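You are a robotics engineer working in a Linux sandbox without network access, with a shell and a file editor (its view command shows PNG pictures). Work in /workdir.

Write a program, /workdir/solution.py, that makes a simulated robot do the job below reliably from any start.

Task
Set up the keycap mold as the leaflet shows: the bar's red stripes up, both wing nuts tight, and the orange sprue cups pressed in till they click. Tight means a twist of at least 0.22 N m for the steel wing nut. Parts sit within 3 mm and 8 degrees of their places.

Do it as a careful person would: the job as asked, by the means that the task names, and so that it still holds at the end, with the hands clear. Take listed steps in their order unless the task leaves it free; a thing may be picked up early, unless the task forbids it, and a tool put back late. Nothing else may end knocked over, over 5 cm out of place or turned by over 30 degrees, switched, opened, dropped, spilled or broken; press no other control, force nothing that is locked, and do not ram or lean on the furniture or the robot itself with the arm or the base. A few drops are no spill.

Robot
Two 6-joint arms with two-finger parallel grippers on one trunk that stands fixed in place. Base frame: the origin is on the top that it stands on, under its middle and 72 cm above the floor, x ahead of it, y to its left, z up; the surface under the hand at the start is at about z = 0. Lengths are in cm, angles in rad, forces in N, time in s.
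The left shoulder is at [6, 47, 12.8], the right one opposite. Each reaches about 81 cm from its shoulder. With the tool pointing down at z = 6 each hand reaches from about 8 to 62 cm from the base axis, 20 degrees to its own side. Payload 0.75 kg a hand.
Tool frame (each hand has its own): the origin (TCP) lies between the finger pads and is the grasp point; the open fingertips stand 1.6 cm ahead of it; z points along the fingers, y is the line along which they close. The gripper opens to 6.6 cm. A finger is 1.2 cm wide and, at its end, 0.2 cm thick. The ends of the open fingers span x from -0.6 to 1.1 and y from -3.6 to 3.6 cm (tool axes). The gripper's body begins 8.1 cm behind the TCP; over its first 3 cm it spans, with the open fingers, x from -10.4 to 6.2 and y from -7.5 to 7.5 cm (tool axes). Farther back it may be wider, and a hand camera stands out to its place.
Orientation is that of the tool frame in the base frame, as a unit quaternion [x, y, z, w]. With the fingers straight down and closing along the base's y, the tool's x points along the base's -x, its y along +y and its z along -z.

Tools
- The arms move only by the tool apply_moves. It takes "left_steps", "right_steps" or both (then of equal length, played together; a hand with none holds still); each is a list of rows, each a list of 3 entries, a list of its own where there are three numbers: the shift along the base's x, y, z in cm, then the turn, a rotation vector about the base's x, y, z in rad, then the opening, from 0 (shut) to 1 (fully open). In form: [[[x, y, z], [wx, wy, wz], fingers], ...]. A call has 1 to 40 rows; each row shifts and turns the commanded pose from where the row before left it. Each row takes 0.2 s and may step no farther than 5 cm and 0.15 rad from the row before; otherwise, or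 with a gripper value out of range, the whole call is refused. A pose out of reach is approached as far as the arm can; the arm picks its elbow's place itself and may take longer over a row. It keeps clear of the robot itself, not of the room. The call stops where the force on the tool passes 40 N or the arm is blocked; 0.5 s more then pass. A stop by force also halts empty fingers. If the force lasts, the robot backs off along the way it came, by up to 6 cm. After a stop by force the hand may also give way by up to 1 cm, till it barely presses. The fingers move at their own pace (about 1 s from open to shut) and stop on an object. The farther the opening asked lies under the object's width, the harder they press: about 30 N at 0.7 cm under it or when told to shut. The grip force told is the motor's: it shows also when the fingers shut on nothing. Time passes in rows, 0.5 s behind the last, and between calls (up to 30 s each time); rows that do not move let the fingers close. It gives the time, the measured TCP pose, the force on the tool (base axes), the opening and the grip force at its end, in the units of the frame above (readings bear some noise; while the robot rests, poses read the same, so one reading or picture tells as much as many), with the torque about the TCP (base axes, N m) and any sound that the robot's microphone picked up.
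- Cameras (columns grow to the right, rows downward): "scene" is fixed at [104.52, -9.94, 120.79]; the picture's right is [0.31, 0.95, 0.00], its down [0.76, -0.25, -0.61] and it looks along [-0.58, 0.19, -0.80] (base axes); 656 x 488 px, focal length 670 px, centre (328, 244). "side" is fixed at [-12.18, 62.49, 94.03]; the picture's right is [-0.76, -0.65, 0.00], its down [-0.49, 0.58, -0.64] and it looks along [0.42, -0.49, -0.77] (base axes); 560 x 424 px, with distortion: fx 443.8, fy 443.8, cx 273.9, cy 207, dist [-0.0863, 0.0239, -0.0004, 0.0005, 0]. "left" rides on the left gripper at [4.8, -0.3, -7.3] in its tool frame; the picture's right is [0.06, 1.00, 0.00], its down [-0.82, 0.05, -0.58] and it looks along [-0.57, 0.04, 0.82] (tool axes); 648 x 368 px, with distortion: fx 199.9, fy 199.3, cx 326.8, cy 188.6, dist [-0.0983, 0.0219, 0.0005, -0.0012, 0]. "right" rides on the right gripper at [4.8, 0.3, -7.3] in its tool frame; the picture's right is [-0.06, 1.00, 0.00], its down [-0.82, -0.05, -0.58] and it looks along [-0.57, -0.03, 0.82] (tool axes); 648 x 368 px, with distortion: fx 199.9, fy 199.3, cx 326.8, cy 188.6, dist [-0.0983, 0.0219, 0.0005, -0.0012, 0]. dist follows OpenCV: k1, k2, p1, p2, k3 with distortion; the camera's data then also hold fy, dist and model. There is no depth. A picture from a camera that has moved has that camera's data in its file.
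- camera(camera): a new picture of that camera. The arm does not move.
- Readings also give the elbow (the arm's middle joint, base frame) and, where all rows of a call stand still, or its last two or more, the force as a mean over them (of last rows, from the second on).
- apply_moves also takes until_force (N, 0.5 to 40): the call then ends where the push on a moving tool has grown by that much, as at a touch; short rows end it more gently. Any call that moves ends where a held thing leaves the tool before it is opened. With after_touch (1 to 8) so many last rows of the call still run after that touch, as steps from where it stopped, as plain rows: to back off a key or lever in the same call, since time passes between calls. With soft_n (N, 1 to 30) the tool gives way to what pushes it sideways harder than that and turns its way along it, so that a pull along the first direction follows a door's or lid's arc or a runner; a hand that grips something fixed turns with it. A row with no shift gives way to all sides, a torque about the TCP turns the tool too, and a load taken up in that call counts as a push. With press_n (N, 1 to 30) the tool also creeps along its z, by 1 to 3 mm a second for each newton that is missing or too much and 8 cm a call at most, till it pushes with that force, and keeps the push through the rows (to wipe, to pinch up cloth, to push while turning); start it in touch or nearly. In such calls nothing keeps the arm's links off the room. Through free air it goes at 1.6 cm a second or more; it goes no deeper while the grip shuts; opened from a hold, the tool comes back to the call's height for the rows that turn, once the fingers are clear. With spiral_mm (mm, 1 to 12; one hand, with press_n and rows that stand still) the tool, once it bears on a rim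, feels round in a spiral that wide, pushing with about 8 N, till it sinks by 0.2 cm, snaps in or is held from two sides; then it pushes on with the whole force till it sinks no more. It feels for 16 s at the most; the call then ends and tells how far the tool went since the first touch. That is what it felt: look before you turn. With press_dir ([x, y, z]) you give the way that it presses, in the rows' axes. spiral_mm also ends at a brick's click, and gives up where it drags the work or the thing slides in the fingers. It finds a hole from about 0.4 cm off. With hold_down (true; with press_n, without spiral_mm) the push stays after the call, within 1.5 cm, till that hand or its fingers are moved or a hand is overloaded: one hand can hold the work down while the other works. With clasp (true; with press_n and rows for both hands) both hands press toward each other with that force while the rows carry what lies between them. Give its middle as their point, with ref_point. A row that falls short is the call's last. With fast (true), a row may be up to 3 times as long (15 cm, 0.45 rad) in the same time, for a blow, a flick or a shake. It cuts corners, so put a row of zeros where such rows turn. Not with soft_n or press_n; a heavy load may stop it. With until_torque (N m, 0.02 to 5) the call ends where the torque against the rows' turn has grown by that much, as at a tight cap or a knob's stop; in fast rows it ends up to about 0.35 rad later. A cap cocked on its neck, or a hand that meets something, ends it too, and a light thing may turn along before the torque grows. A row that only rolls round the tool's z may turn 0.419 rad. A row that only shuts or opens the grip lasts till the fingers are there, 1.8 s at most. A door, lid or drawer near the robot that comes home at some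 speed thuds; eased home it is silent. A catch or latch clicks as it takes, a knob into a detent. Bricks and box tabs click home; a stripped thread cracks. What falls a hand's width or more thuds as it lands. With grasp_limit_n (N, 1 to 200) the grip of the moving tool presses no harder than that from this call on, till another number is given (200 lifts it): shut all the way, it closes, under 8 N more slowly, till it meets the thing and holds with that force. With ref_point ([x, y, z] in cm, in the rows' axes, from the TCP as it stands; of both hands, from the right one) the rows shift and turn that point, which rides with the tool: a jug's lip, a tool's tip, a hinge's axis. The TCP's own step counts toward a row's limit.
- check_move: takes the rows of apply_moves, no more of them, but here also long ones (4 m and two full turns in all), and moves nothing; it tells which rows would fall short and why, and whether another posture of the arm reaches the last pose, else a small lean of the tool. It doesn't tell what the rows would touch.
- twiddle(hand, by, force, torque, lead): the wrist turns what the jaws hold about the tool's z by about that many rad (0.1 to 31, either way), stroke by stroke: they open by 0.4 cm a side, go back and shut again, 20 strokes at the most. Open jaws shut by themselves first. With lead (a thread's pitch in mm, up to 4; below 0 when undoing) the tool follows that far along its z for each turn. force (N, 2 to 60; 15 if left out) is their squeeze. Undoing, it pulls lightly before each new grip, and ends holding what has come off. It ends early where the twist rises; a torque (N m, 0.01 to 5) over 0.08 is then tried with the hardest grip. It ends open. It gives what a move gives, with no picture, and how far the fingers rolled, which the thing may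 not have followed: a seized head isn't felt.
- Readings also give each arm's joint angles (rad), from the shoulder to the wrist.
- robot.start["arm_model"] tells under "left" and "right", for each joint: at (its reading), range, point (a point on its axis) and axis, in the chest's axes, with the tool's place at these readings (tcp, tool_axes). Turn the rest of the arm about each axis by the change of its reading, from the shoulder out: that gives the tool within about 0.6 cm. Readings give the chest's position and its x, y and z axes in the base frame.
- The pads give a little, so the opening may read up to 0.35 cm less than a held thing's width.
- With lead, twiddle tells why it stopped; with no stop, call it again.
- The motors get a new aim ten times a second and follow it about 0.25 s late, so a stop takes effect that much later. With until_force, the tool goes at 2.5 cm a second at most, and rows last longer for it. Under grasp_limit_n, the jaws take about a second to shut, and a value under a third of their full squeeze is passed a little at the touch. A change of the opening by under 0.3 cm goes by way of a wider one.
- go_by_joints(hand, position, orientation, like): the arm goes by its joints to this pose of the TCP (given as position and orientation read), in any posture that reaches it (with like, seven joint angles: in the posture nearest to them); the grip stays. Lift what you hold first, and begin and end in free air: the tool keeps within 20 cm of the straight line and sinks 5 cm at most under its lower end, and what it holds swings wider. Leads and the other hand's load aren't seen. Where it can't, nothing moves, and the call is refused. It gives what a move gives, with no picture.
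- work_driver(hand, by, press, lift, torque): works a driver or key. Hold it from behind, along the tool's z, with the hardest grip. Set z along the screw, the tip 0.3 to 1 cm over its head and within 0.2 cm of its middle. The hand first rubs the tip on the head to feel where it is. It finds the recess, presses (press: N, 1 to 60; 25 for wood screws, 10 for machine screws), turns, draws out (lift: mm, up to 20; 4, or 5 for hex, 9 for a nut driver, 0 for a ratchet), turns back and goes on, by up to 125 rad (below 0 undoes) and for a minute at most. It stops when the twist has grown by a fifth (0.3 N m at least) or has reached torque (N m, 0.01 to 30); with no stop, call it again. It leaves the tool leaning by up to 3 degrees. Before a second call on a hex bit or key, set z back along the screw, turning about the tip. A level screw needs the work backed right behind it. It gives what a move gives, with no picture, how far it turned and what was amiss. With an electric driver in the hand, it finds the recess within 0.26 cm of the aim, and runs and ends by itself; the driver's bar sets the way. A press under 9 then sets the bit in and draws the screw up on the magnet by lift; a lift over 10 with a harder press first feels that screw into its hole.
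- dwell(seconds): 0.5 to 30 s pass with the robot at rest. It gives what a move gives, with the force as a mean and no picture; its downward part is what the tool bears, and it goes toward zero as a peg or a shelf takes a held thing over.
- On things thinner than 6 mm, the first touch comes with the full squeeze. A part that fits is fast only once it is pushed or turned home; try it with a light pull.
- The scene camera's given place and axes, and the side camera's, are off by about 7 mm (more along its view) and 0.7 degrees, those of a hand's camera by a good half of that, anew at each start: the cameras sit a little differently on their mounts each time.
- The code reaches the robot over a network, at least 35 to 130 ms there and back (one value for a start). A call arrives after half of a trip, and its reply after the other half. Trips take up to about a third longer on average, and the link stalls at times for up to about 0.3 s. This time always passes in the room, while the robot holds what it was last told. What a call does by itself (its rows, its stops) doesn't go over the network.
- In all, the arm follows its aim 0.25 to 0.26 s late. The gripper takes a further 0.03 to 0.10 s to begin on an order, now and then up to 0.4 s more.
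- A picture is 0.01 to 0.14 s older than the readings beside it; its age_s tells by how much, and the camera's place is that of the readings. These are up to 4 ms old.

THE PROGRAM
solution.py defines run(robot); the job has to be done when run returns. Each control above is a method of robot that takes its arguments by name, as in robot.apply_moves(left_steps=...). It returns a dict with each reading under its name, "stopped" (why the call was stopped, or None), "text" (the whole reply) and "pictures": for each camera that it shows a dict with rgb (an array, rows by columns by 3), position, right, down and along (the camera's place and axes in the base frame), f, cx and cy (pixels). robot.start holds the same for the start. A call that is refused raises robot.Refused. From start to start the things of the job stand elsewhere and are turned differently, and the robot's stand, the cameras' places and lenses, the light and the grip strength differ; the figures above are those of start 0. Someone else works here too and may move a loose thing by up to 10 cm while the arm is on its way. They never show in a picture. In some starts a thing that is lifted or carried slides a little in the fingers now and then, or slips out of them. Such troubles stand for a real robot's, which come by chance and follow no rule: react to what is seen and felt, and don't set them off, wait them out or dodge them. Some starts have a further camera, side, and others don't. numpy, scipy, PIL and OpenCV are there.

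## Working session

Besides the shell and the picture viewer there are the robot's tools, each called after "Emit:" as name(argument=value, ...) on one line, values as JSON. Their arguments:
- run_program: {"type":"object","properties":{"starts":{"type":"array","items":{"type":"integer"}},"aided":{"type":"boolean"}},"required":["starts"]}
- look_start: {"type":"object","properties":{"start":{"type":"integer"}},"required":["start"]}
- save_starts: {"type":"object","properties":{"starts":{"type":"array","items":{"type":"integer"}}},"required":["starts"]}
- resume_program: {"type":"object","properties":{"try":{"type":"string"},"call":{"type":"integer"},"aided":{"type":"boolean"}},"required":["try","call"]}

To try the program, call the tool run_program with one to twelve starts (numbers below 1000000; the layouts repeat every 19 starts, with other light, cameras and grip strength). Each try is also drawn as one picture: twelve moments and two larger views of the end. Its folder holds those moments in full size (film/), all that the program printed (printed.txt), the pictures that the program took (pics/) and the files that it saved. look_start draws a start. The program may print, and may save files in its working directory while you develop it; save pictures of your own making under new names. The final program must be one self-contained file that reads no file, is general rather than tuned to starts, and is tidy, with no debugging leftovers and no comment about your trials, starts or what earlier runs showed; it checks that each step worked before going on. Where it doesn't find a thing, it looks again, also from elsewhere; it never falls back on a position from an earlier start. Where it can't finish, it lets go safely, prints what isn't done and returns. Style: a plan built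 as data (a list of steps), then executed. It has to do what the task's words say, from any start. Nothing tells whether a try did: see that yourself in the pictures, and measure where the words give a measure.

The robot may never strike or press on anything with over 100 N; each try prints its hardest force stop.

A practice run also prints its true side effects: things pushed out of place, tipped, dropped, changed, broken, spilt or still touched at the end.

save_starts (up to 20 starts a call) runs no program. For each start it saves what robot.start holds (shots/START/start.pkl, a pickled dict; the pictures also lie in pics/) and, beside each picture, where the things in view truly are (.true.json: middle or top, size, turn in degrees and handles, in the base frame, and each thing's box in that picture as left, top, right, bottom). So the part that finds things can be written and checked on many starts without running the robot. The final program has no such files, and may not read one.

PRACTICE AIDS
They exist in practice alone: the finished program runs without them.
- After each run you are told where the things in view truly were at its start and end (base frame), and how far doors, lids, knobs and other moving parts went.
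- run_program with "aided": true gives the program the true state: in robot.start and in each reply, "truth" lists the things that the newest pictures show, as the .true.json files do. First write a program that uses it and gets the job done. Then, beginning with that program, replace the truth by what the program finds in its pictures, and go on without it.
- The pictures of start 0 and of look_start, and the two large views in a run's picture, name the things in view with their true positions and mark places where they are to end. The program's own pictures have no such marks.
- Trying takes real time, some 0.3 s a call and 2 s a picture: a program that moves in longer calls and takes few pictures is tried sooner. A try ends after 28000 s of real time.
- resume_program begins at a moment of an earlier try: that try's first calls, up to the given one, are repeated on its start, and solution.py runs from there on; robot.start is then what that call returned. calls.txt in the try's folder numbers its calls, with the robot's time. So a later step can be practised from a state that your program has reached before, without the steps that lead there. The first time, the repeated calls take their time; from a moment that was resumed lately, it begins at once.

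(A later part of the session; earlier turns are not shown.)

View /workdir/v/a.png

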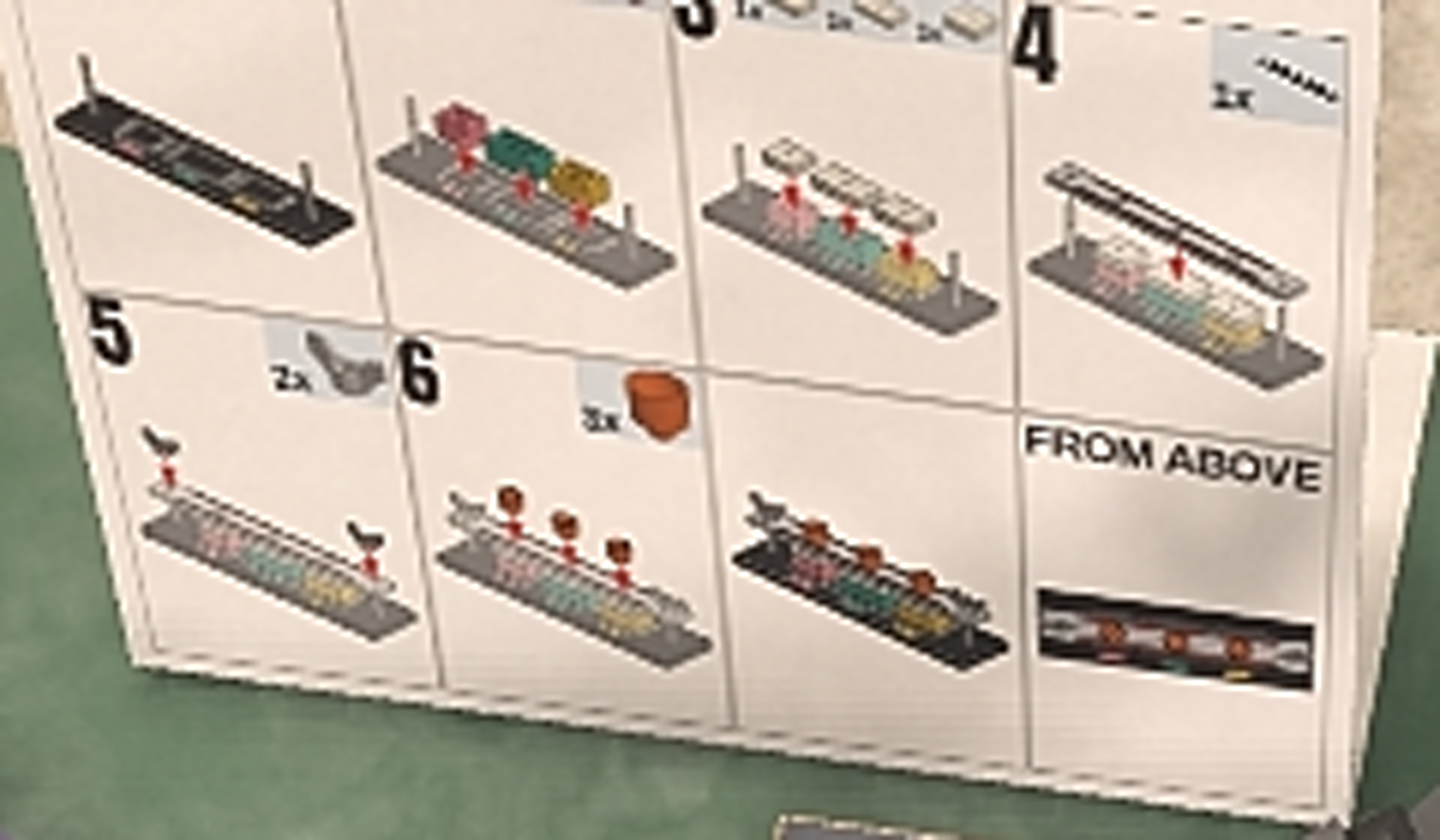

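View /workdir/v/b.png

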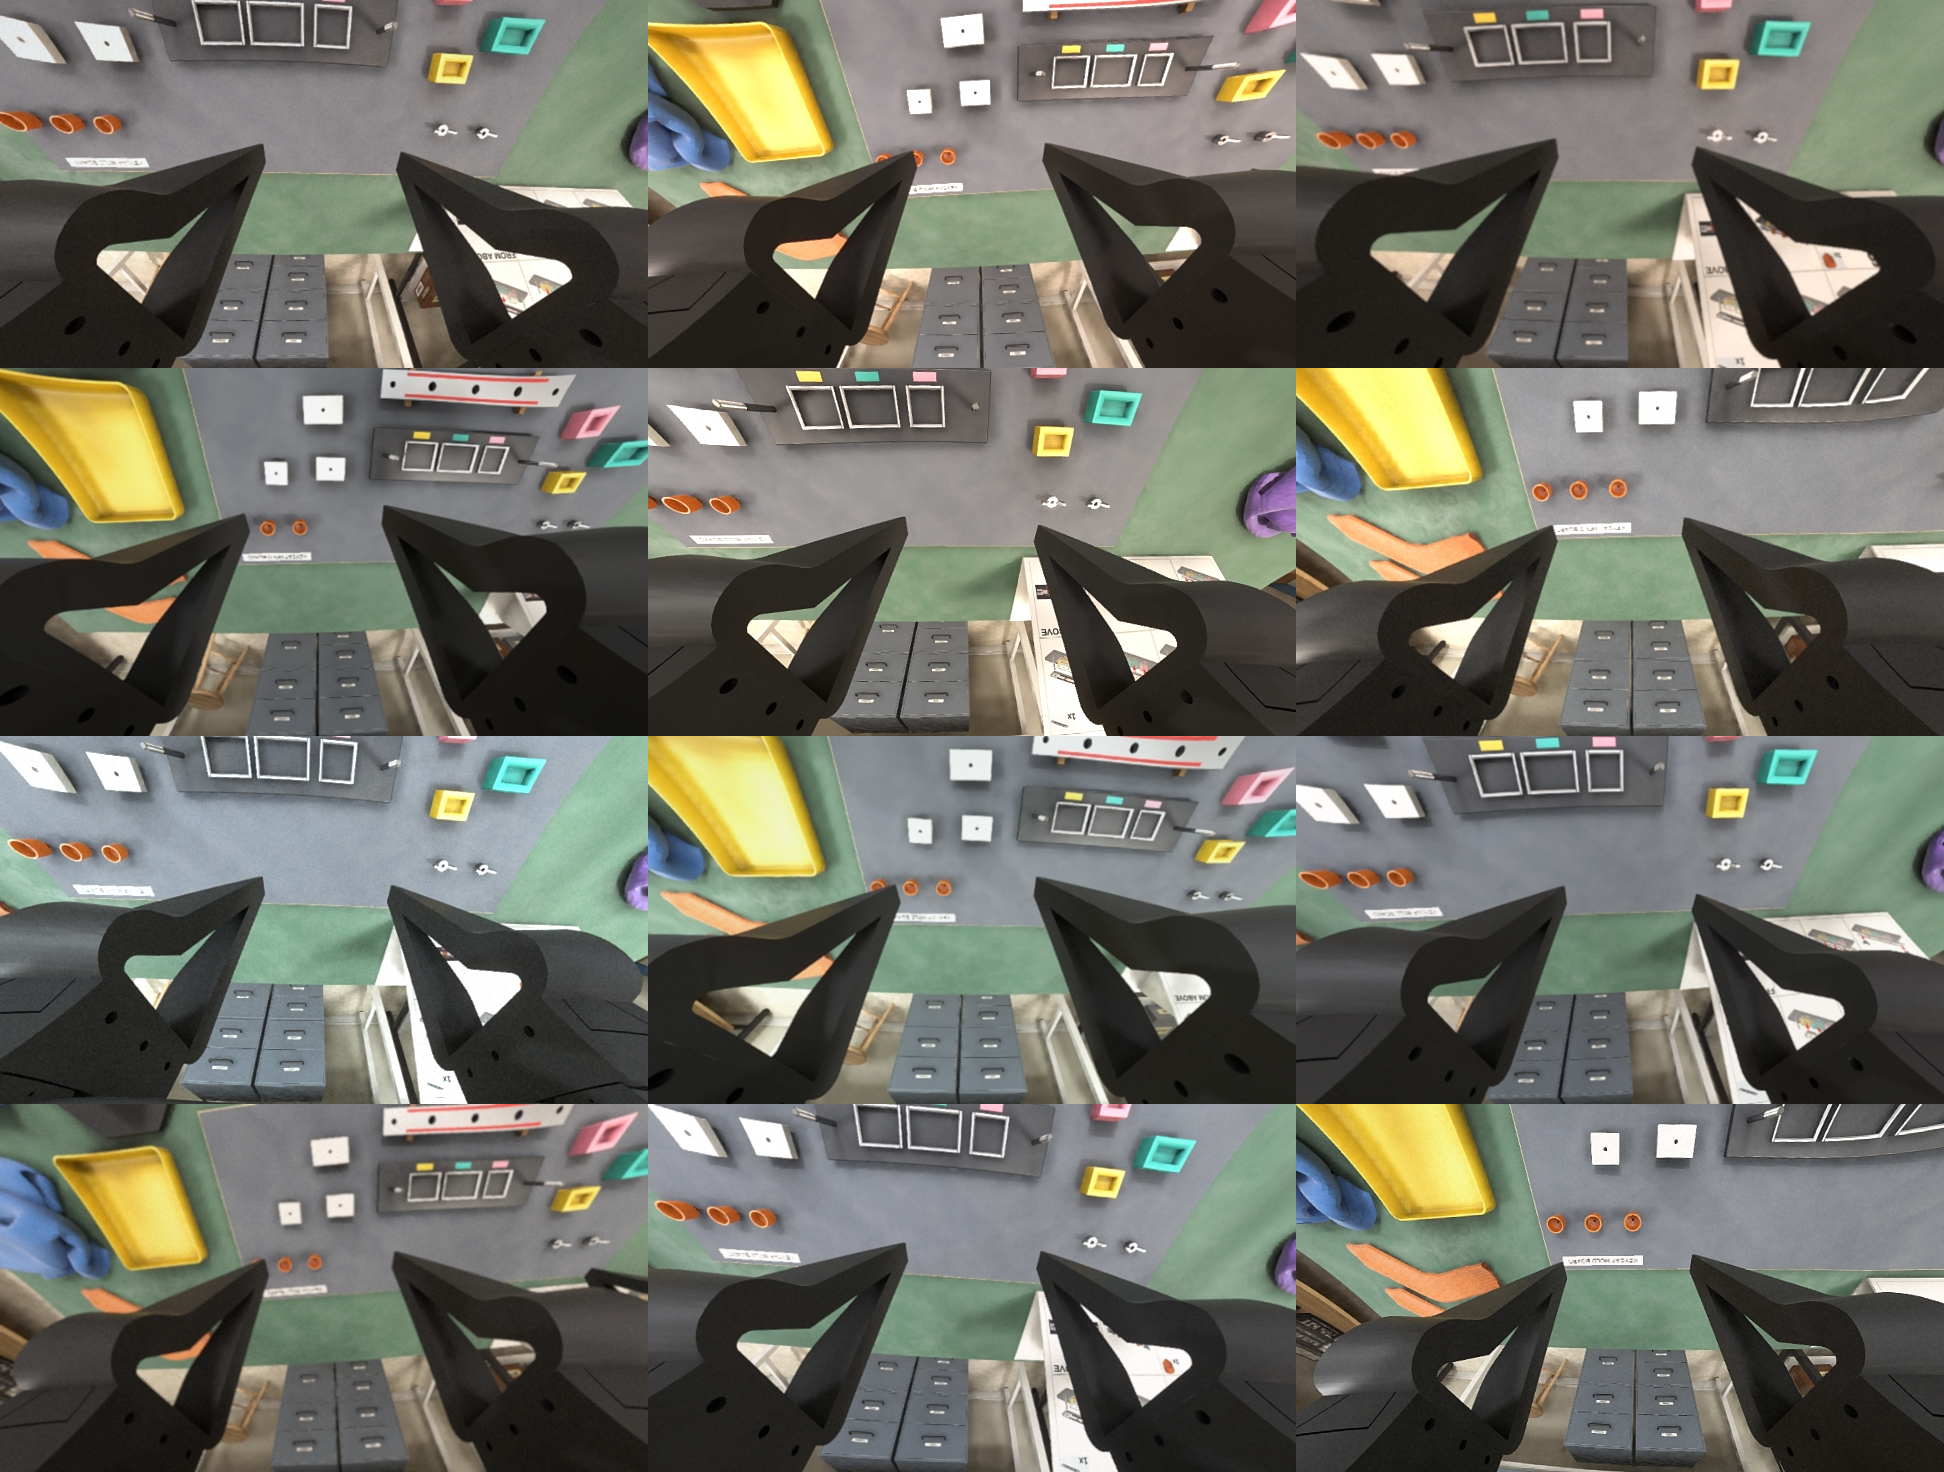

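```bash
cd /workdir; cat > t1.py <<'E'
import pickle,numpy as np
from scipy.spatial.transform import Rotation as R
np.set_printoptions(precision=3,suppress=True,linewidth=200)
for s in range(8):
    st=pickle.load(open(f'shots/{s}/start.pkl','rb'))
    for h in ['left','right']:
        p=st['pictures'][h]
        Rt=R.from_quat(st[h+'_orientation']).as_matrix()
        print(s,h,Rt.T@(np.array(p['position'])-st[h+'_position']),Rt.T@p['right'],Rt.T@p['along'],p['f'],p['fy'],p['cx'],p['cy'],p['dist'])
print({k:(type(v),v if k!='rgb' else v.dtype) for k,v in p.items()})
E
python3 t1.py
cat > solution.py <<'E'
import numpy as np, pickle, time
from scipy.spatial.transform import Rotation as R
LOG=[]
DOWN=np.array([[-1,0,0],[0,1,0],[0,0,-1.]])
def run(robot):
    st={'r':robot.start}
    cmd={h:[np.array(robot.start[h+'_position']),R.from_quat(robot.start[h+'_orientation']).as_matrix()] for h in ['left','right']}
    def go(h,p,yaw=0,pitch=0,g=1.0):
        Rg=R.from_euler('z',yaw,degrees=True).as_matrix()@R.from_euler('y',pitch,degrees=True).as_matrix()@DOWN
        d=np.array(p,float)-cmd[h][0]; w=R.from_matrix(Rg@cmd[h][1].T).as_rotvec()
        n=int(max(1,np.ceil(np.linalg.norm(d)/2.5),np.ceil(np.linalg.norm(w)/0.13)))
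        rows=[[list(d/n),list(w/n),g]]*n+[[[0,0,0],[0,0,0],g]]*2
        t=time.time()
        r=robot.apply_moves(**{h+'_steps':rows})
        cmd[h]=[np.array(p,float),Rg]
        e=R.from_matrix(R.from_quat(r[h+'_orientation']).as_matrix()@Rg.T).as_rotvec()
        print(h,p,yaw,pitch,'->',r[h+'_position'],np.degrees(e).round(2),r[h+'_contact_force'],r['stopped'],list(r['pictures']),round(time.time()-t,2),r['t'])
        st['r']=r
        return r
    def pic(c):
        t=time.time()
        r=robot.camera(camera=c)
        print('pic',c,round(time.time()-t,2),r.get('t'))
        LOG.append((c,dict(st['r'],pictures=None),{k:(v if k!='pictures' else {a:dict(b) for a,b in v.items()}) for k,v in r.items()}))
        return r
    print(robot.start.get('truth'))
    r=go('right',[28,-28,18]); print(r['text']); print(r.keys())
    r=pic('right'); print(r['text']); print(r.keys())
    for g in [0.75,0.5,0.25,0.0]:
        go('right',[28,-28,18],g=g);r=go('right',[28,-28,18],g=g); print(r['right_grip_width'],r['right_grip_force']); pic('right')
    go('right',[38.2,-27.8,7]); pic('right')
    go('right',[29.7,-25.5,6]); pic('right')
    go('right',[28,-28,18])
    go('left',[27,1.5,18]); pic('left')
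    go('left',[22,1.5,13]); pic('left')
    go('left',[27,1.5,13],yaw=-90); pic('left');pic('scene')
    go('left',[27,22,13],yaw=0); pic('left')
    go('left',[30.2,22.5,6.5],yaw=0); pic('left')
    go('left',[38.2,24.5,6],yaw=0); pic('left')
    go('left',[30,25,20],yaw=0)
    go('left',[38,38,22],yaw=0,pitch=-45); pic('left')
    pickle.dump(LOG,open('log.pkl','wb'))
E
```

```text
0 left [ 4.77  -0.326 -7.289] [ 0.059  0.998 -0.001] [-0.573  0.035  0.819] 199.9 199.3 326.8 188.6 [-0.098  0.022  0.001 -0.001  0.   ]
0 right [ 4.776  0.446 -7.331] [-0.062  0.998 -0.001] [-0.574 -0.035  0.818] 199.9 199.3 326.8 188.6 [-0.098  0.022  0.001 -0.001  0.   ]
1 left [ 4.779 -0.306 -7.28 ] [ 0.057  0.998 -0.   ] [-0.575  0.033  0.818] 199.9 199.3 326.8 188.6 [-0.098  0.022  0.001 -0.001  0.   ]
1 right [ 4.897  0.442 -7.31 ] [-0.062  0.998  0.001] [-0.575 -0.036  0.818] 199.9 199.3 326.8 188.6 [-0.098  0.022  0.001 -0.001  0.   ]
2 left [ 4.749 -0.277 -7.25 ] [ 0.063  0.998 -0.001] [-0.572  0.036  0.819] 199.9 199.3 326.8 188.6 [-0.098  0.022  0.001 -0.001  0.   ]
2 right [ 4.743  0.107 -7.285] [-0.059  0.998 -0.   ] [-0.572 -0.033  0.82 ] 199.9 199.3 326.8 188.6 [-0.098  0.022  0.001 -0.001  0.   ]
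3 left [ 4.764 -0.267 -7.25 ] [0.061 0.998 0.   ] [-0.575  0.035  0.817] 199.9 199.3 326.8 188.6 [-0.098  0.022  0.001 -0.001  0.   ]
3 right [ 4.787  0.146 -7.307] [-0.059  0.998  0.001] [-0.574 -0.035  0.818] 199.9 199.3 326.8 188.6 [-0.098  0.022  0.001 -0.001  0.   ]
4 left [ 4.76  -0.312 -7.271] [0.059 0.998 0.   ] [-0.574  0.034  0.818] 199.9 199.3 326.8 188.6 [-0.098  0.022  0.001 -0.001  0.   ]
4 right [ 4.932  0.302 -7.307] [-0.061  0.998  0.   ] [-0.573 -0.035  0.819] 199.9 199.3 326.8 188.6 [-0.098  0.022  0.001 -0.001  0.   ]
5 left [ 4.759 -0.285 -7.31 ] [0.062 0.998 0.001] [-0.572  0.035  0.819] 199.9 199.3 326.8 188.6 [-0.098  0.022  0.001 -0.001  0.   ]
5 right [ 4.627  0.192 -7.299] [-0.059  0.998  0.001] [-0.572 -0.034  0.82 ] 199.9 199.3 326.8 188.6 [-0.098  0.022  0.001 -0.001  0.   ]
6 left [ 4.81  -0.281 -7.3  ] [0.059 0.998 0.002] [-0.576  0.033  0.817] 199.9 199.3 326.8 188.6 [-0.098  0.022  0.001 -0.001  0.   ]
6 right [ 4.656  0.41  -7.322] [-0.059  0.998  0.   ] [-0.576 -0.034  0.817] 199.9 199.3 326.8 188.6 [-0.098  0.022  0.001 -0.001  0.   ]
7 left [ 4.805 -0.282 -7.28 ] [0.058 0.998 0.001] [-0.576  0.033  0.817] 199.9 199.3 326.8 188.6 [-0.098  0.022  0.001 -0.001  0.   ]
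7 right [ 4.626  0.425 -7.333] [-0.06   0.998 -0.   ] [-0.576 -0.034  0.817] 199.9 199.3 326.8 188.6 [-0.098  0.022  0.001 -0.001  0.   ]
{'position': (<class 'numpy.ndarray'>, array([ 30.67, -21.97,  29.45])), 'right': (<class 'numpy.ndarray'>, array([ 0.056,  0.998, -0.015])), 'down': (<class 'numpy.ndarray'>, array([ 0.825, -0.038,  0.565])), 'along': (<class 'numpy.ndarray'>, array([ 0.563, -0.044, -0.825])), 'f': (<class 'float'>, 199.9), 'cx': (<class 'float'>, 326.8), 'cy': (<class 'float'>, 188.6), 'fy': (<class 'float'>, 199.3), 'dist': (<class 'numpy.ndarray'>, array([-0.098,  0.022,  0.001, -0.001,  0.   ])), 'model': (<class 'str'>, 'radial'), 'age_s': (<class 'float'>, 0.031), 'rgb': (<class 'numpy.ndarray'>, dtype('uint8'))}
```

Emit:
run_program(starts=[3], aided=true)

```text
start 3: the program ran to its end; ended at 40 s after 35 calls; force stops 0; side effects: none; picture: runs/002_start3/film.png
truly, at the start (base frame, cm): pink mold block middle [22.2, 20.5, 2.0], turned -86.0 degrees; small mold core middle [29.7, -25.5, 1.7], turned -93.0 degrees; teal mold block middle [26.2, 29.0, 2.0], turned -89.0 degrees; large mold core middle [21.7, -18.5, 1.7], turned -89.0 degrees; yellow mold block middle [30.2, 22.5, 2.0], turned -87.0 degrees; medium mold core middle [29.2, -17.5, 1.7], turned -91.0 degrees; mold clamp bar middle [18.7, 1.5, 2.3], turned -90.0 degrees; steel wing nut middle [38.2, 24.5, 1.9], turned -90.0 degrees; steel wing nut middle [38.2, 31.5, 1.9], turned -90.0 degrees; sprue cup middle [38.2, -22.5, 2.0], turned -90.0 degrees; sprue cup middle [38.2, -27.8, 2.0], turned -90.0 degrees; sprue cup middle [38.2, -33.1, 2.0], turned -90.0 degrees; mold clamp base middle [27.2, 1.5, 4.3], turned -90.0 degrees; keycap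 mold board middle [30.7, 1.5, 1.0], turned -90.0 degrees; yellow tray middle [27.2, -50.5, 1.5], turned -90.0 degrees; keycap mold leaflet middle [58.8, 43.5, 13.3], turned -90.0 degrees
truly, at the end (base frame, cm): pink mold block middle [22.2, 20.5, 2.0], turned -86.0 degrees; small mold core middle [29.7, -25.5, 1.7], turned -93.0 degrees; teal mold block middle [26.2, 29.0, 2.0], turned -89.0 degrees; large mold core middle [21.7, -18.5, 1.7], turned -89.0 degrees; yellow mold block middle [30.2, 22.5, 2.0], turned -87.0 degrees; medium mold core middle [29.2, -17.5, 1.7], turned -91.0 degrees; mold clamp bar middle [18.7, 1.5, 2.3], turned -90.0 degrees; steel wing nut middle [38.2, 24.5, 1.9], turned -90.0 degrees; steel wing nut middle [38.2, 31.5, 1.9], turned -90.0 degrees; sprue cup middle [38.2, -22.5, 2.0], turned -90.0 degrees; sprue cup middle [38.2, -27.8, 2.0], turned -90.0 degrees; sprue cup middle [38.2, -33.1, 2.0], turned -90.0 degrees; keycap mold leaflet middle [58.8, 43.5, 13.3], turned -90.0 degrees; yellow tray middle [27.2, -50.5, 1.5], turned -90.0 degrees; mold clamp base middle [27.2, 1.5, 4.3], turned -90.0 degrees; keycap mold board middle [30.7, 1.5, 1.0], turned -90.0 degrees
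rip_force', 'right_joint angles', 'right_elbow', "right joints allow a turn about the tool's z of", 'chest position', 'chest axes', 'truth', 'pictures'])
pic right 1.58 None
taken
dict_keys(['stopped', 'text', 'taken', 'truth', 'pictures'])
right [28, -28, 18] 0 0 -> [27.96, -27.87, 18.18] [0.   0.11 0.23] [0.9, 1.1, 0.7] None [] 1.7 3.5
right [28, -28, 18] 0 0 -> [27.95, -27.88, 18.18] [0.   0.11 0.23] [0.6, 1.6, -0.3] None [] 1.49 4.7
4.99 0.0
pic right 1.32 None
right [28, -28, 18] 0 0 -> [27.97, -27.92, 18.17] [-0.11  0.    0.23] [1.8, 0.3, 0.4] None [] 1.64 6.2
right [28, -28, 18] 0 0 -> [27.96, -27.92, 18.17] [-0.11  0.    0.23] [0.9, 1.4, 0.0] None [] 2.27 7.3
3.29 0.1
pic right 1.19 None
right [28, -28, 18] 0 0 -> [27.95, -27.88, 18.17] [0.11 0.11 0.23] [1.8, 1.5, 0.1] None [] 1.96 9.0
right [28, -28, 18] 0 0 -> [27.94, -27.89, 18.16] [0.11 0.11 0.23] [0.7, 1.1, -0.1] None [] 1.47 10.2
1.7 0.1
pic right 1.21 None
right [28, -28, 18] 0 0 -> [27.96, -27.93, 18.16] [0.   0.   0.23] [1.3, 0.1, -0.4] None [] 1.96 11.9
right [28, -28, 18] 0 0 -> [27.95, -27.93, 18.16] [0.   0.   0.23] [1.3, 0.8, 0.0] None [] 2.19 13.1
0.0 19.1
pic right 1.3 None
right [38.2, -27.8, 7] 0 0 -> [37.38, -28.03, 7.28] [-0.11  0.11  0.11] [-1.2, 0.0, 0.2] None [] 3.51 15.6
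pic right 1.31 None
right [29.7, -25.5, 6] 0 0 -> [29.59, -25.77, 6.19] [-0.23  0.    0.  ] [0.8, 1.6, 0.4] None [] 2.45 17.5
pic right 1.85 None
right [28, -28, 18] 0 0 -> [27.54, -28.03, 17.67] [-0.46  0.46  0.11] [0.0, 0.8, -1.1] None [] 2.42 19.6
left [27, 1.5, 18] 0 0 -> [26.76, 1.84, 17.97] [ 0.34  0.   -0.11] [-1.3, 2.9, -0.5] None [] 2.47 21.8
pic left 1.28 None
left [22, 1.5, 13] 0 0 -> [21.93, 1.69, 12.21] [ 1.03  0.11 -0.11] [0.4, -3.0, -0.1] None [] 2.14 23.6
pic left 1.83 None
left [27, 1.5, 13] -90 0 -> [26.55, 1.69, 12.97] [ 0.24  1.38 -0.  ] [-0.6, 0.3, 0.1] None [] 4.53 27.3
pic left 1.61 None
pic scene 0.98 None
left [27, 22, 13] 0 0 -> [26.8, 21.94, 13.2] [-0.23 -0.23 -0.46] [0.8, -1.3, 0.3] None [] 4.69 31.1
pic left 1.3 None
left [30.2, 22.5, 6.5] 0 0 -> [30.02, 22.54, 7.18] [-1.03 -0.8   0.11] [-0.5, 0.4, 0.8] None [] 2.18 32.8
pic left 1.59 None
left [38.2, 24.5, 6] 0 0 -> [37.51, 24.81, 6.12] [-0.46  0.    0.  ] [-0.9, 1.4, -0.4] None [] 2.35 34.7
pic left 1.12 None
left [30, 25, 20] 0 0 -> [29.64, 25.36, 19.6] [0.11 0.69 0.  ] [-0.1, -0.3, -1.2] None [] 2.92 37.1
left [38, 38, 22] 0 -45 -> [37.9, 37.94, 22.29] [-0.76  0.08 -0.56] [1.0, -1.3, 0.1] None [] 3.33 39.5
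pic left 2.28 None
```

```bash
cd /workdir; ls runs runs/002_start3 runs/002_start3/*/; head -c 7000 runs/002_start3/printed.txt | tail -c 4500; head -5 runs/002_start3/calls.txt; python3 -c "
import cv2,numpy as np,pickle
L=pickle.load(open('runs/002_start3/log.pkl','rb'))
ims=[cv2.resize(r['pictures'][c]['rgb'][:,:,::-1],(648,368)) for c,_,r in L]
print(len(ims))
while len(ims)%3: ims.append(ims[0]*0)
cv2.imwrite('v/b.png',np.vstack([np.hstack(ims[i*3:i*3+3]) for i in range(len(ims)//3)]))
"
```

```text
runs:
002_start3

runs/002_start3:
calls.txt
film
film.png
log.pkl
pics
printed.txt
solution.py

runs/002_start3/film/:
00_0s.png
01_6s.png
02_6s.png
03_12s.png
04_17s.png
05_24s.png
06_24s.png
07_27s.png
08_33s.png
09_40s.png
10_40s.png
11_40s.png

runs/002_start3/pics/:
000_left.json
000_left.png
000_right.json
000_right.png
000_scene.json
000_scene.png
000_side.json
000_side.png
002_right.json
002_right.png
005_right.json
005_right.png
009_right.json
009_right.png
012_right.json
012_right.png
016_right.json
016_right.png
018_right.json
018_right.png
021_right.json
021_right.png
024_left.json
024_left.png
027_left.json
027_left.png
029_left.json
029_left.png
030_scene.json
030_scene.png
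032_left.json
032_left.png
035_left.json
035_left.png
037_left.json
037_left.png
041_left.json
041_left.png
w': -90.0, 'tilt': 0, 'foot_top_z': [0.9, 3.1]}, {'name': 'sprue cup', 'centre': [38.2, -33.1, 2.0], 'size': [2.3, 2.3, 2.2], 'yaw': -90.0, 'tilt': 0, 'foot_top_z': [0.9, 3.1]}, {'name': 'mold clamp base', 'centre': [27.2, 1.5, 4.3], 'size': [26.0, 7.2, 6.8], 'yaw': -90.0, 'tilt': 0, 'foot_top_z': [0.9, 7.7]}, {'name': 'keycap mold board', 'centre': [30.7, 1.5, 1.0], 'size': [76.0, 32.0, 1.9], 'yaw': -90.0, 'tilt': 0, 'foot_top_z': [0.0, 1.9]}, {'name': 'yellow tray', 'centre': [27.2, -50.5, 1.5], 'size': [16.0, 18.0, 3.0], 'yaw': -90.0, 'tilt': 0, 'foot_top_z': [0.0, 3.0]}, {'name': 'keycap mold leaflet', 'centre': [58.8, 43.5, 13.3], 'size': [42.0, 19.3, 26.5], 'yaw': -90.0, 'tilt': 0, 'foot_top_z': [0.0, 26.5]}]
right [28, -28, 18] 0 0 -> [27.97, -27.91, 18.19] [-0.23  0.11  0.23] [1.5, 1.4, 0.5] None [] 2.64 2.0
t: 2.0
left_position: [33.04, 12.13, 21.93]
left_orientation: [0.004, 1.0, 0.01, -0.009]
left_contact_force: [-1.3, 0.6, -1.3]
left_mean force: [-0.87, 0.34, 0.01]
left_moment: [0.0, -0.05, 0.03]
left_grip_width: 6.6
left_grip_force: 0.1
left_joint angles: [0.911, 0.307, 0.0, 1.187, 0.003, 1.676, 0.902]
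left_elbow: [15.0, 35.41, 39.59]
right_position: [27.97, -27.91, 18.19]
right_orientation: [-0.002, 1.0, -0.002, -0.001]
right_contact_force: [1.5, 1.4, 0.5]
right_mean force: [1.25, 0.95, 0.63]
right_moment: [-0.01, 0.01, -0.01]
right_grip_width: 6.6
right_grip_force: 0.0
right_joint angles: [0.717, -0.208, 0.0, 1.955, -0.002, 1.398, 0.712]
right_elbow: [5.71, -47.2, 43.4]
right joints allow a turn about the tool's z of: [2.269, -3.665]
chest position: [0.02, 0.0, 12.8]
chest axes: [[1.0, 0.0, 0.0], [0.0, 1.0, 0.0], [0.0, 0.0, 1.0]]
dict_keys(['stopped', 'text', 't', 'left_position', 'left_orientation', 'left_contact_force', 'left_mean force', 'left_moment', 'left_grip_width', 'left_grip_force', 'left_joint angles', 'left_elbow', 'right_position', 'right_orientation', 'right_contact_force', 'right_mean force', 'right_moment', 'right_grip_width', 'right_grip_force', 'right_joint angles', 'right_elbow', "right joints allow a turn about the tool's z of", 'chest position', 'chest axes', 'truth', 'pictures'])
pic right 1.58 None
taken
dict_keys(['stopped', 'text', 'taken', 'truth', 'pictures'])
right [28, -28, 18] 0 0 -> [27.96, -27.87, 18.18] [0.   0.11 0.23] [0.9, 1.1, 0.7] None [] 1.7 3.5
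right [28, -28, 18] 0 0 -> [27.95, -27.88, 18.18] [0.   0.11 0.23] [0.6, 1.6, -0.3] None [] 1.49 4.7
4.99 0.0
pic right 1.32 None
right [28, -28, 18] 0 0 -> [27.97, -27.92, 18.17] [-0.11  0.    0.23] [1.8, 0.3, 0.4] None [] 1.64 6.2
right [28, -28, 18] 0 0 -> [27.96, -27.92, 18.17] [-0.11  0.    0.23] [0.9, 1.4, 0.0] None [] 2.27 7.3
3.29 0.1
pic right 1.19 None
right [28, -28, 18] 0 0 -> [27.95, -27.88, 18.17] [0.11 0.11 0.23] [1.8, 1.5, 0.1] None [] 1.96 9.0
right [28, -28, 18] 0 0 -> [27.94, -27.89, 18.16] [0.11 0.11 0.23] [0.7, 1.1, -0.1] None [] 1.47 10.2
1.7 0.1
pic right 1.21 None
right [28, -28, 18] 0 0 -> [27.96, -27.93, 18.16] [0.   0.   0.23] [1.3, 0.1, -0.4] None [] 1.96 11.9
right [28, -28, 18] 0 0 -> [27.95, -27.93, 18.16] [0.   0.   0.23] [1.3, 0.8, 0.0] None [] 2.19 13.1
0.0 19.1
pic right 1.3 None
right [38.2, -27.8, 7] 0 0 -> [37.38, -28.03, 7.28] [-0.11  0.11  0.11] [-1.2, 0.0, 0.2] None [] 3.51 15.6
pic right 1.31 None
right [29.7, -25.5, 6] 0 0 -> [29.59, -25.77, 6.19] [-0.23  0.    0.  ] [0.8, 1.6, 0.4] None [] 2.45 17.5
pic right 1.85 None
right [28, -28, 18] 0 0 -> [27.54, -28.03, 17.67] [-0.46  0.46  0.11] [0.0, 0.8, -1.1] None [] 2.42 19.6
left [27, 1.5, 18] 0 0 -> [26.76, 1.84, 17.97] [ 0.34  0.   -0.11] [-1.3, 2.9, -0.5] None [] 2.47 21.8
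pic left 1.28 None
left [22, 1.5, 13] 0 0 -> [21.93, 1.69, 12.21] [ 1.03  0.11 -0.11] [0.4, -3.0, -0.1] None [] 2.14 23.6
pic left 1.83 None
left [27, 1.5, 13] -90 0 -> [26.55, 1.69, 12.97] [ 0.24  1.38 -0.  ] [-0.6, 0.3, 0.1] None [] 4.53 27.3
pic left 1.61 None
pic scene 0.98 None
left [27, 22, 13] 0 0 -> [26.8, 21.94, 13.2] [-0.23 -0.23 -0.46] [0.8, -1.3, 0.3] None [] 4.69 31.1
pic left 1.3 None
left [30.2, 22.5, 6.5] 0 0 -> [30.02, 22.54, 7.18] [-1.03 -0.8   0.11] [-0.5, 0.4, 0.8] None [] 2.18 32.8
pic left 1.59 None
left [38.2, 24.5, 6] 0 0 -> [37.51, 24.81, 6.12] [-0.46  0.    0.  ] [-0.9, 1.4, -0.4] None [] 2.35 34.7
pic left 1.12 None
left [30, 25, 20] 0 0 -> [29.64, 25.36, 19.6] [0.11 0.69 0.  ] [-0.1, -0.3, -1.2] None [] 2.92 37.1
left [38, 38, 22] 0 -45 -> [37.9, 37.94, 22.29] [-0.76  0.08 -0.56] [1.0, -1.3, 0.1] None [] 3.33 39.5
pic left 2.28 None
1 2.0 s apply_moves
2 2.1 s camera
3 3.5 s apply_moves
4 4.7 s apply_moves
5 4.8 s camera
15
```

View /workdir/v/b.png

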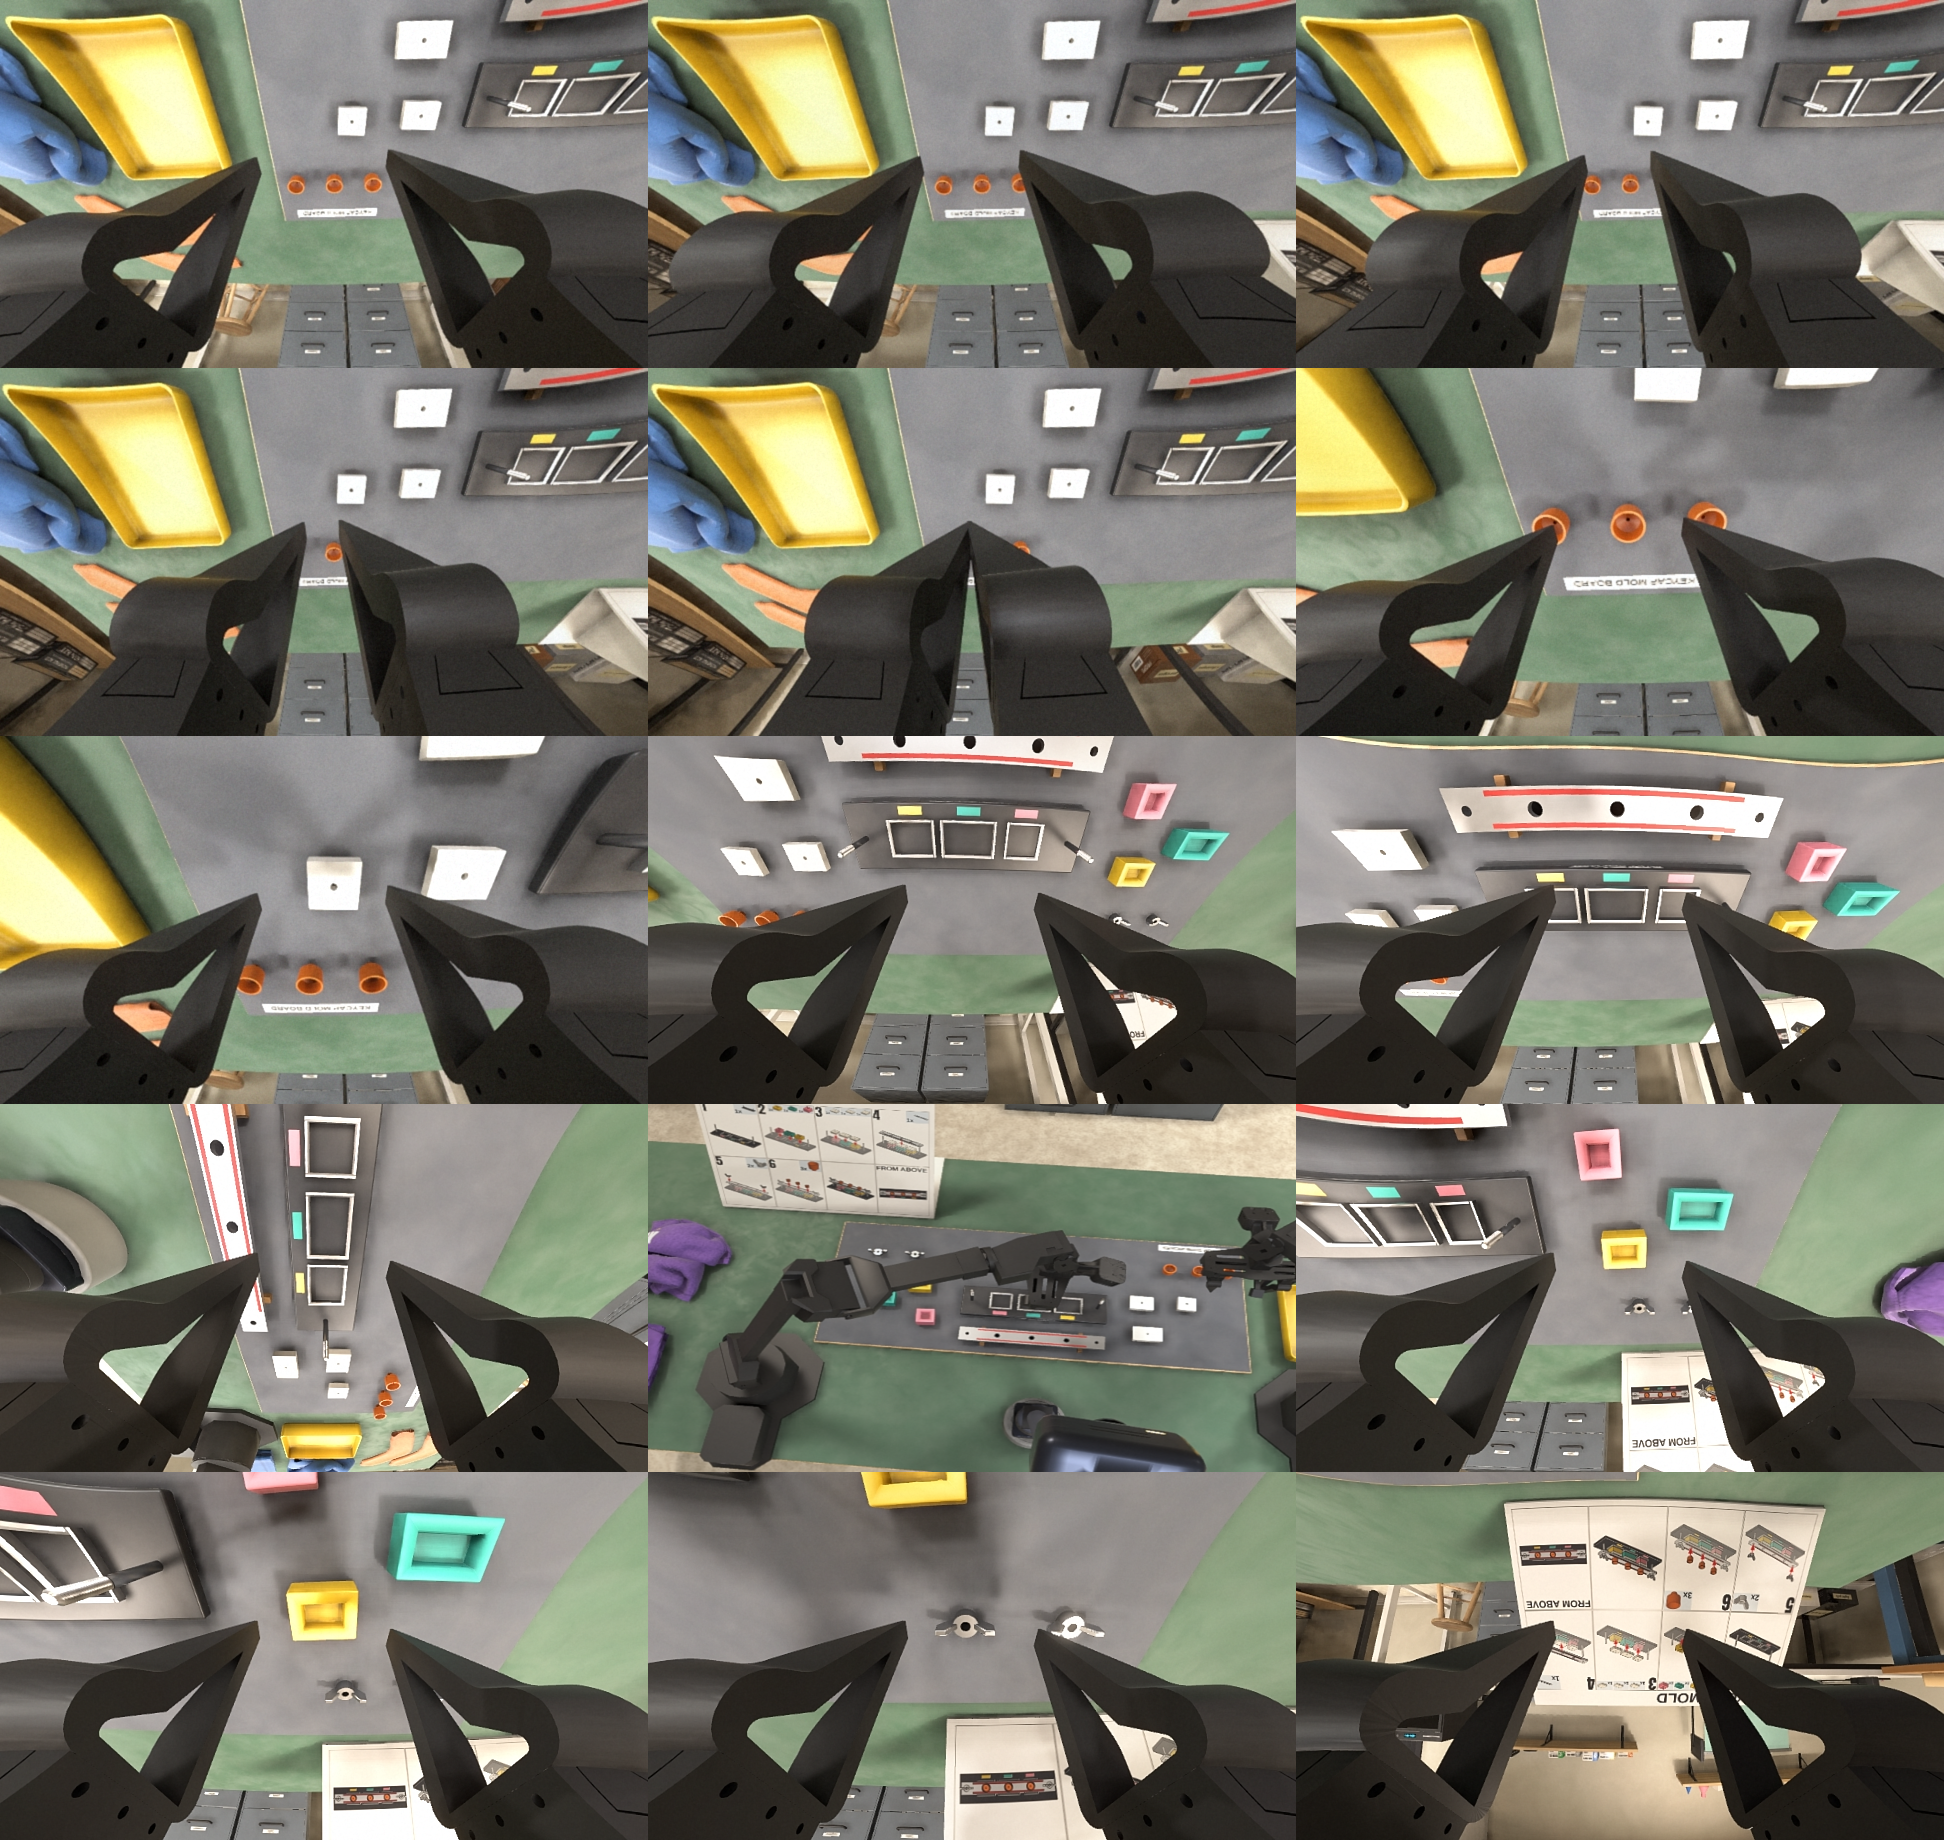

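```bash
cd /workdir; cat > solution.py <<'E'
import numpy as np, pickle, time
from scipy.spatial.transform import Rotation as R
LOG=[];MV=[]
DOWN=np.array([[-1,0,0],[0,1,0],[0,0,-1.]])
def run(robot):
    st={'r':robot.start}
    cmd={h:[np.array(robot.start[h+'_position']),R.from_quat(robot.start[h+'_orientation']).as_matrix()] for h in ['left','right']}
    def pose(yaw,pitch): return R.from_euler('z',yaw,degrees=True).as_matrix()@R.from_euler('y',pitch,degrees=True).as_matrix()@DOWN
    def go(g=1.0,still=0,**T):
        D={}
        n=1
        for h,(p,yaw,pitch) in T.items():
            Rg=pose(yaw,pitch)
            d=np.array(p,float)-cmd[h][0]; w=R.from_matrix(Rg@cmd[h][1].T).as_rotvec()
            n=int(max(n,np.ceil(np.linalg.norm(d)/3),np.ceil(np.linalg.norm(w)/0.14)))
            D[h]=(d,w); cmd[h]=[np.array(p,float),Rg]
        r=robot.apply_moves(**{h+'_steps':[[list(d/n),list(w/n),g]]*n+[[[0,0,0],[0,0,0],g]]*still for h,(d,w) in D.items()})
        if r['stopped']: print(T,r['stopped'])
        st['r']=r
        MV.append(({h:(c[0].copy(),c[1].copy()) for h,c in cmd.items()},dict(r,pictures=None)))
        return r
    def pic(*cs):
      for c in cs:
        r=robot.camera(camera=c)
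        LOG.append((c,dict(st['r'],pictures=None),{k:(v if k!='pictures' else {a:dict(b) for a,b in v.items()}) for k,v in r.items()}))
    t0=time.time()
    rng=np.random.default_rng(int(abs(robot.start['left_position'][0])*100))
    go(left=([30,18,14],-90,0),right=([36,-27,14],0,-30))
    go(left=([27,8,12],-90,0),right=([41,-27.8,6],0,-45)); pic('left','right')
    go(left=([27,2,8],-90,0),right=([41,-27.8,4.5],0,-55)); pic('left','right')
    go(left=([27,1,5.5],-90,0),right=([36,-27.8,10],0,-55)); pic('left')
    go(left=([27,-3,6],-90,-12),right=([30,-27.5,4.5],0,-55)); pic('left','right')
    go(left=([27,6,6],-90,0),right=([30,-25,10],90,0)); pic('left','right')
    pl=np.array([27,4,8.]);pr=np.array([30,-25,8.])
    for i in range(36):
        s=[0.15,0.4,0.8][i%3]
        d=rng.normal(size=3)*s
        pl=pl+d-0.15*(pl-[27,4,8]); pr=pr+d-0.15*(pr-[30,-25,8])
        go(left=(pl,-90,0),right=(pr,90,0))
        if i%6==5: go(left=(pl,-90,0),right=(pr,90,0),still=3)
        if i%3==2: pic('left')
    go(left=([27,6,14],-90,0))
    go(left=([27,6,14],0,0));pic('left')
    go(left=([27,12.5,11],0,0));pic('left')
    go(left=([25,8,11],0,-40));pic('left')
    go(left=([22,2,16],0,0));pic('left')
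    go(left=([19,1.5,12],-90,0));pic('left')
    go(left=([18.7,1.5,6],-90,0));pic('left')
    go(left=([19,1.5,14],-90,0))
    go(left=([38,28,14],0,0),right=([27,-8,14],90,0));pic('right')
    go(left=([40,31.5,5.5],0,-45),right=([27,-2,8],90,0));pic('left','right')
    go(left=([38,31.5,10],-60,-20),right=([27,2,6],90,0));pic('right')
    go(left=([38.2,30.5,4.5],-90,-50),right=([27,6,7],90,-15));pic('left','right')
    go(left=([38.2,31.5,5],-90,0),right=([27,0,14],90,0));pic('left','right')
    go(right=([25,-3,14],0,0));pic('right')
    go(right=([27.2,-9.5,11],0,0));pic('right')
    go(right=([27.2,-9.5,11],90,0));pic('right')
    print('real',time.time()-t0)
    pickle.dump(LOG,open('log.pkl','wb'));pickle.dump((MV,{k:v for k,v in robot.start.items() if k!='pictures'}),open('mv.pkl','wb'))
E
```

```text
(no output)
```

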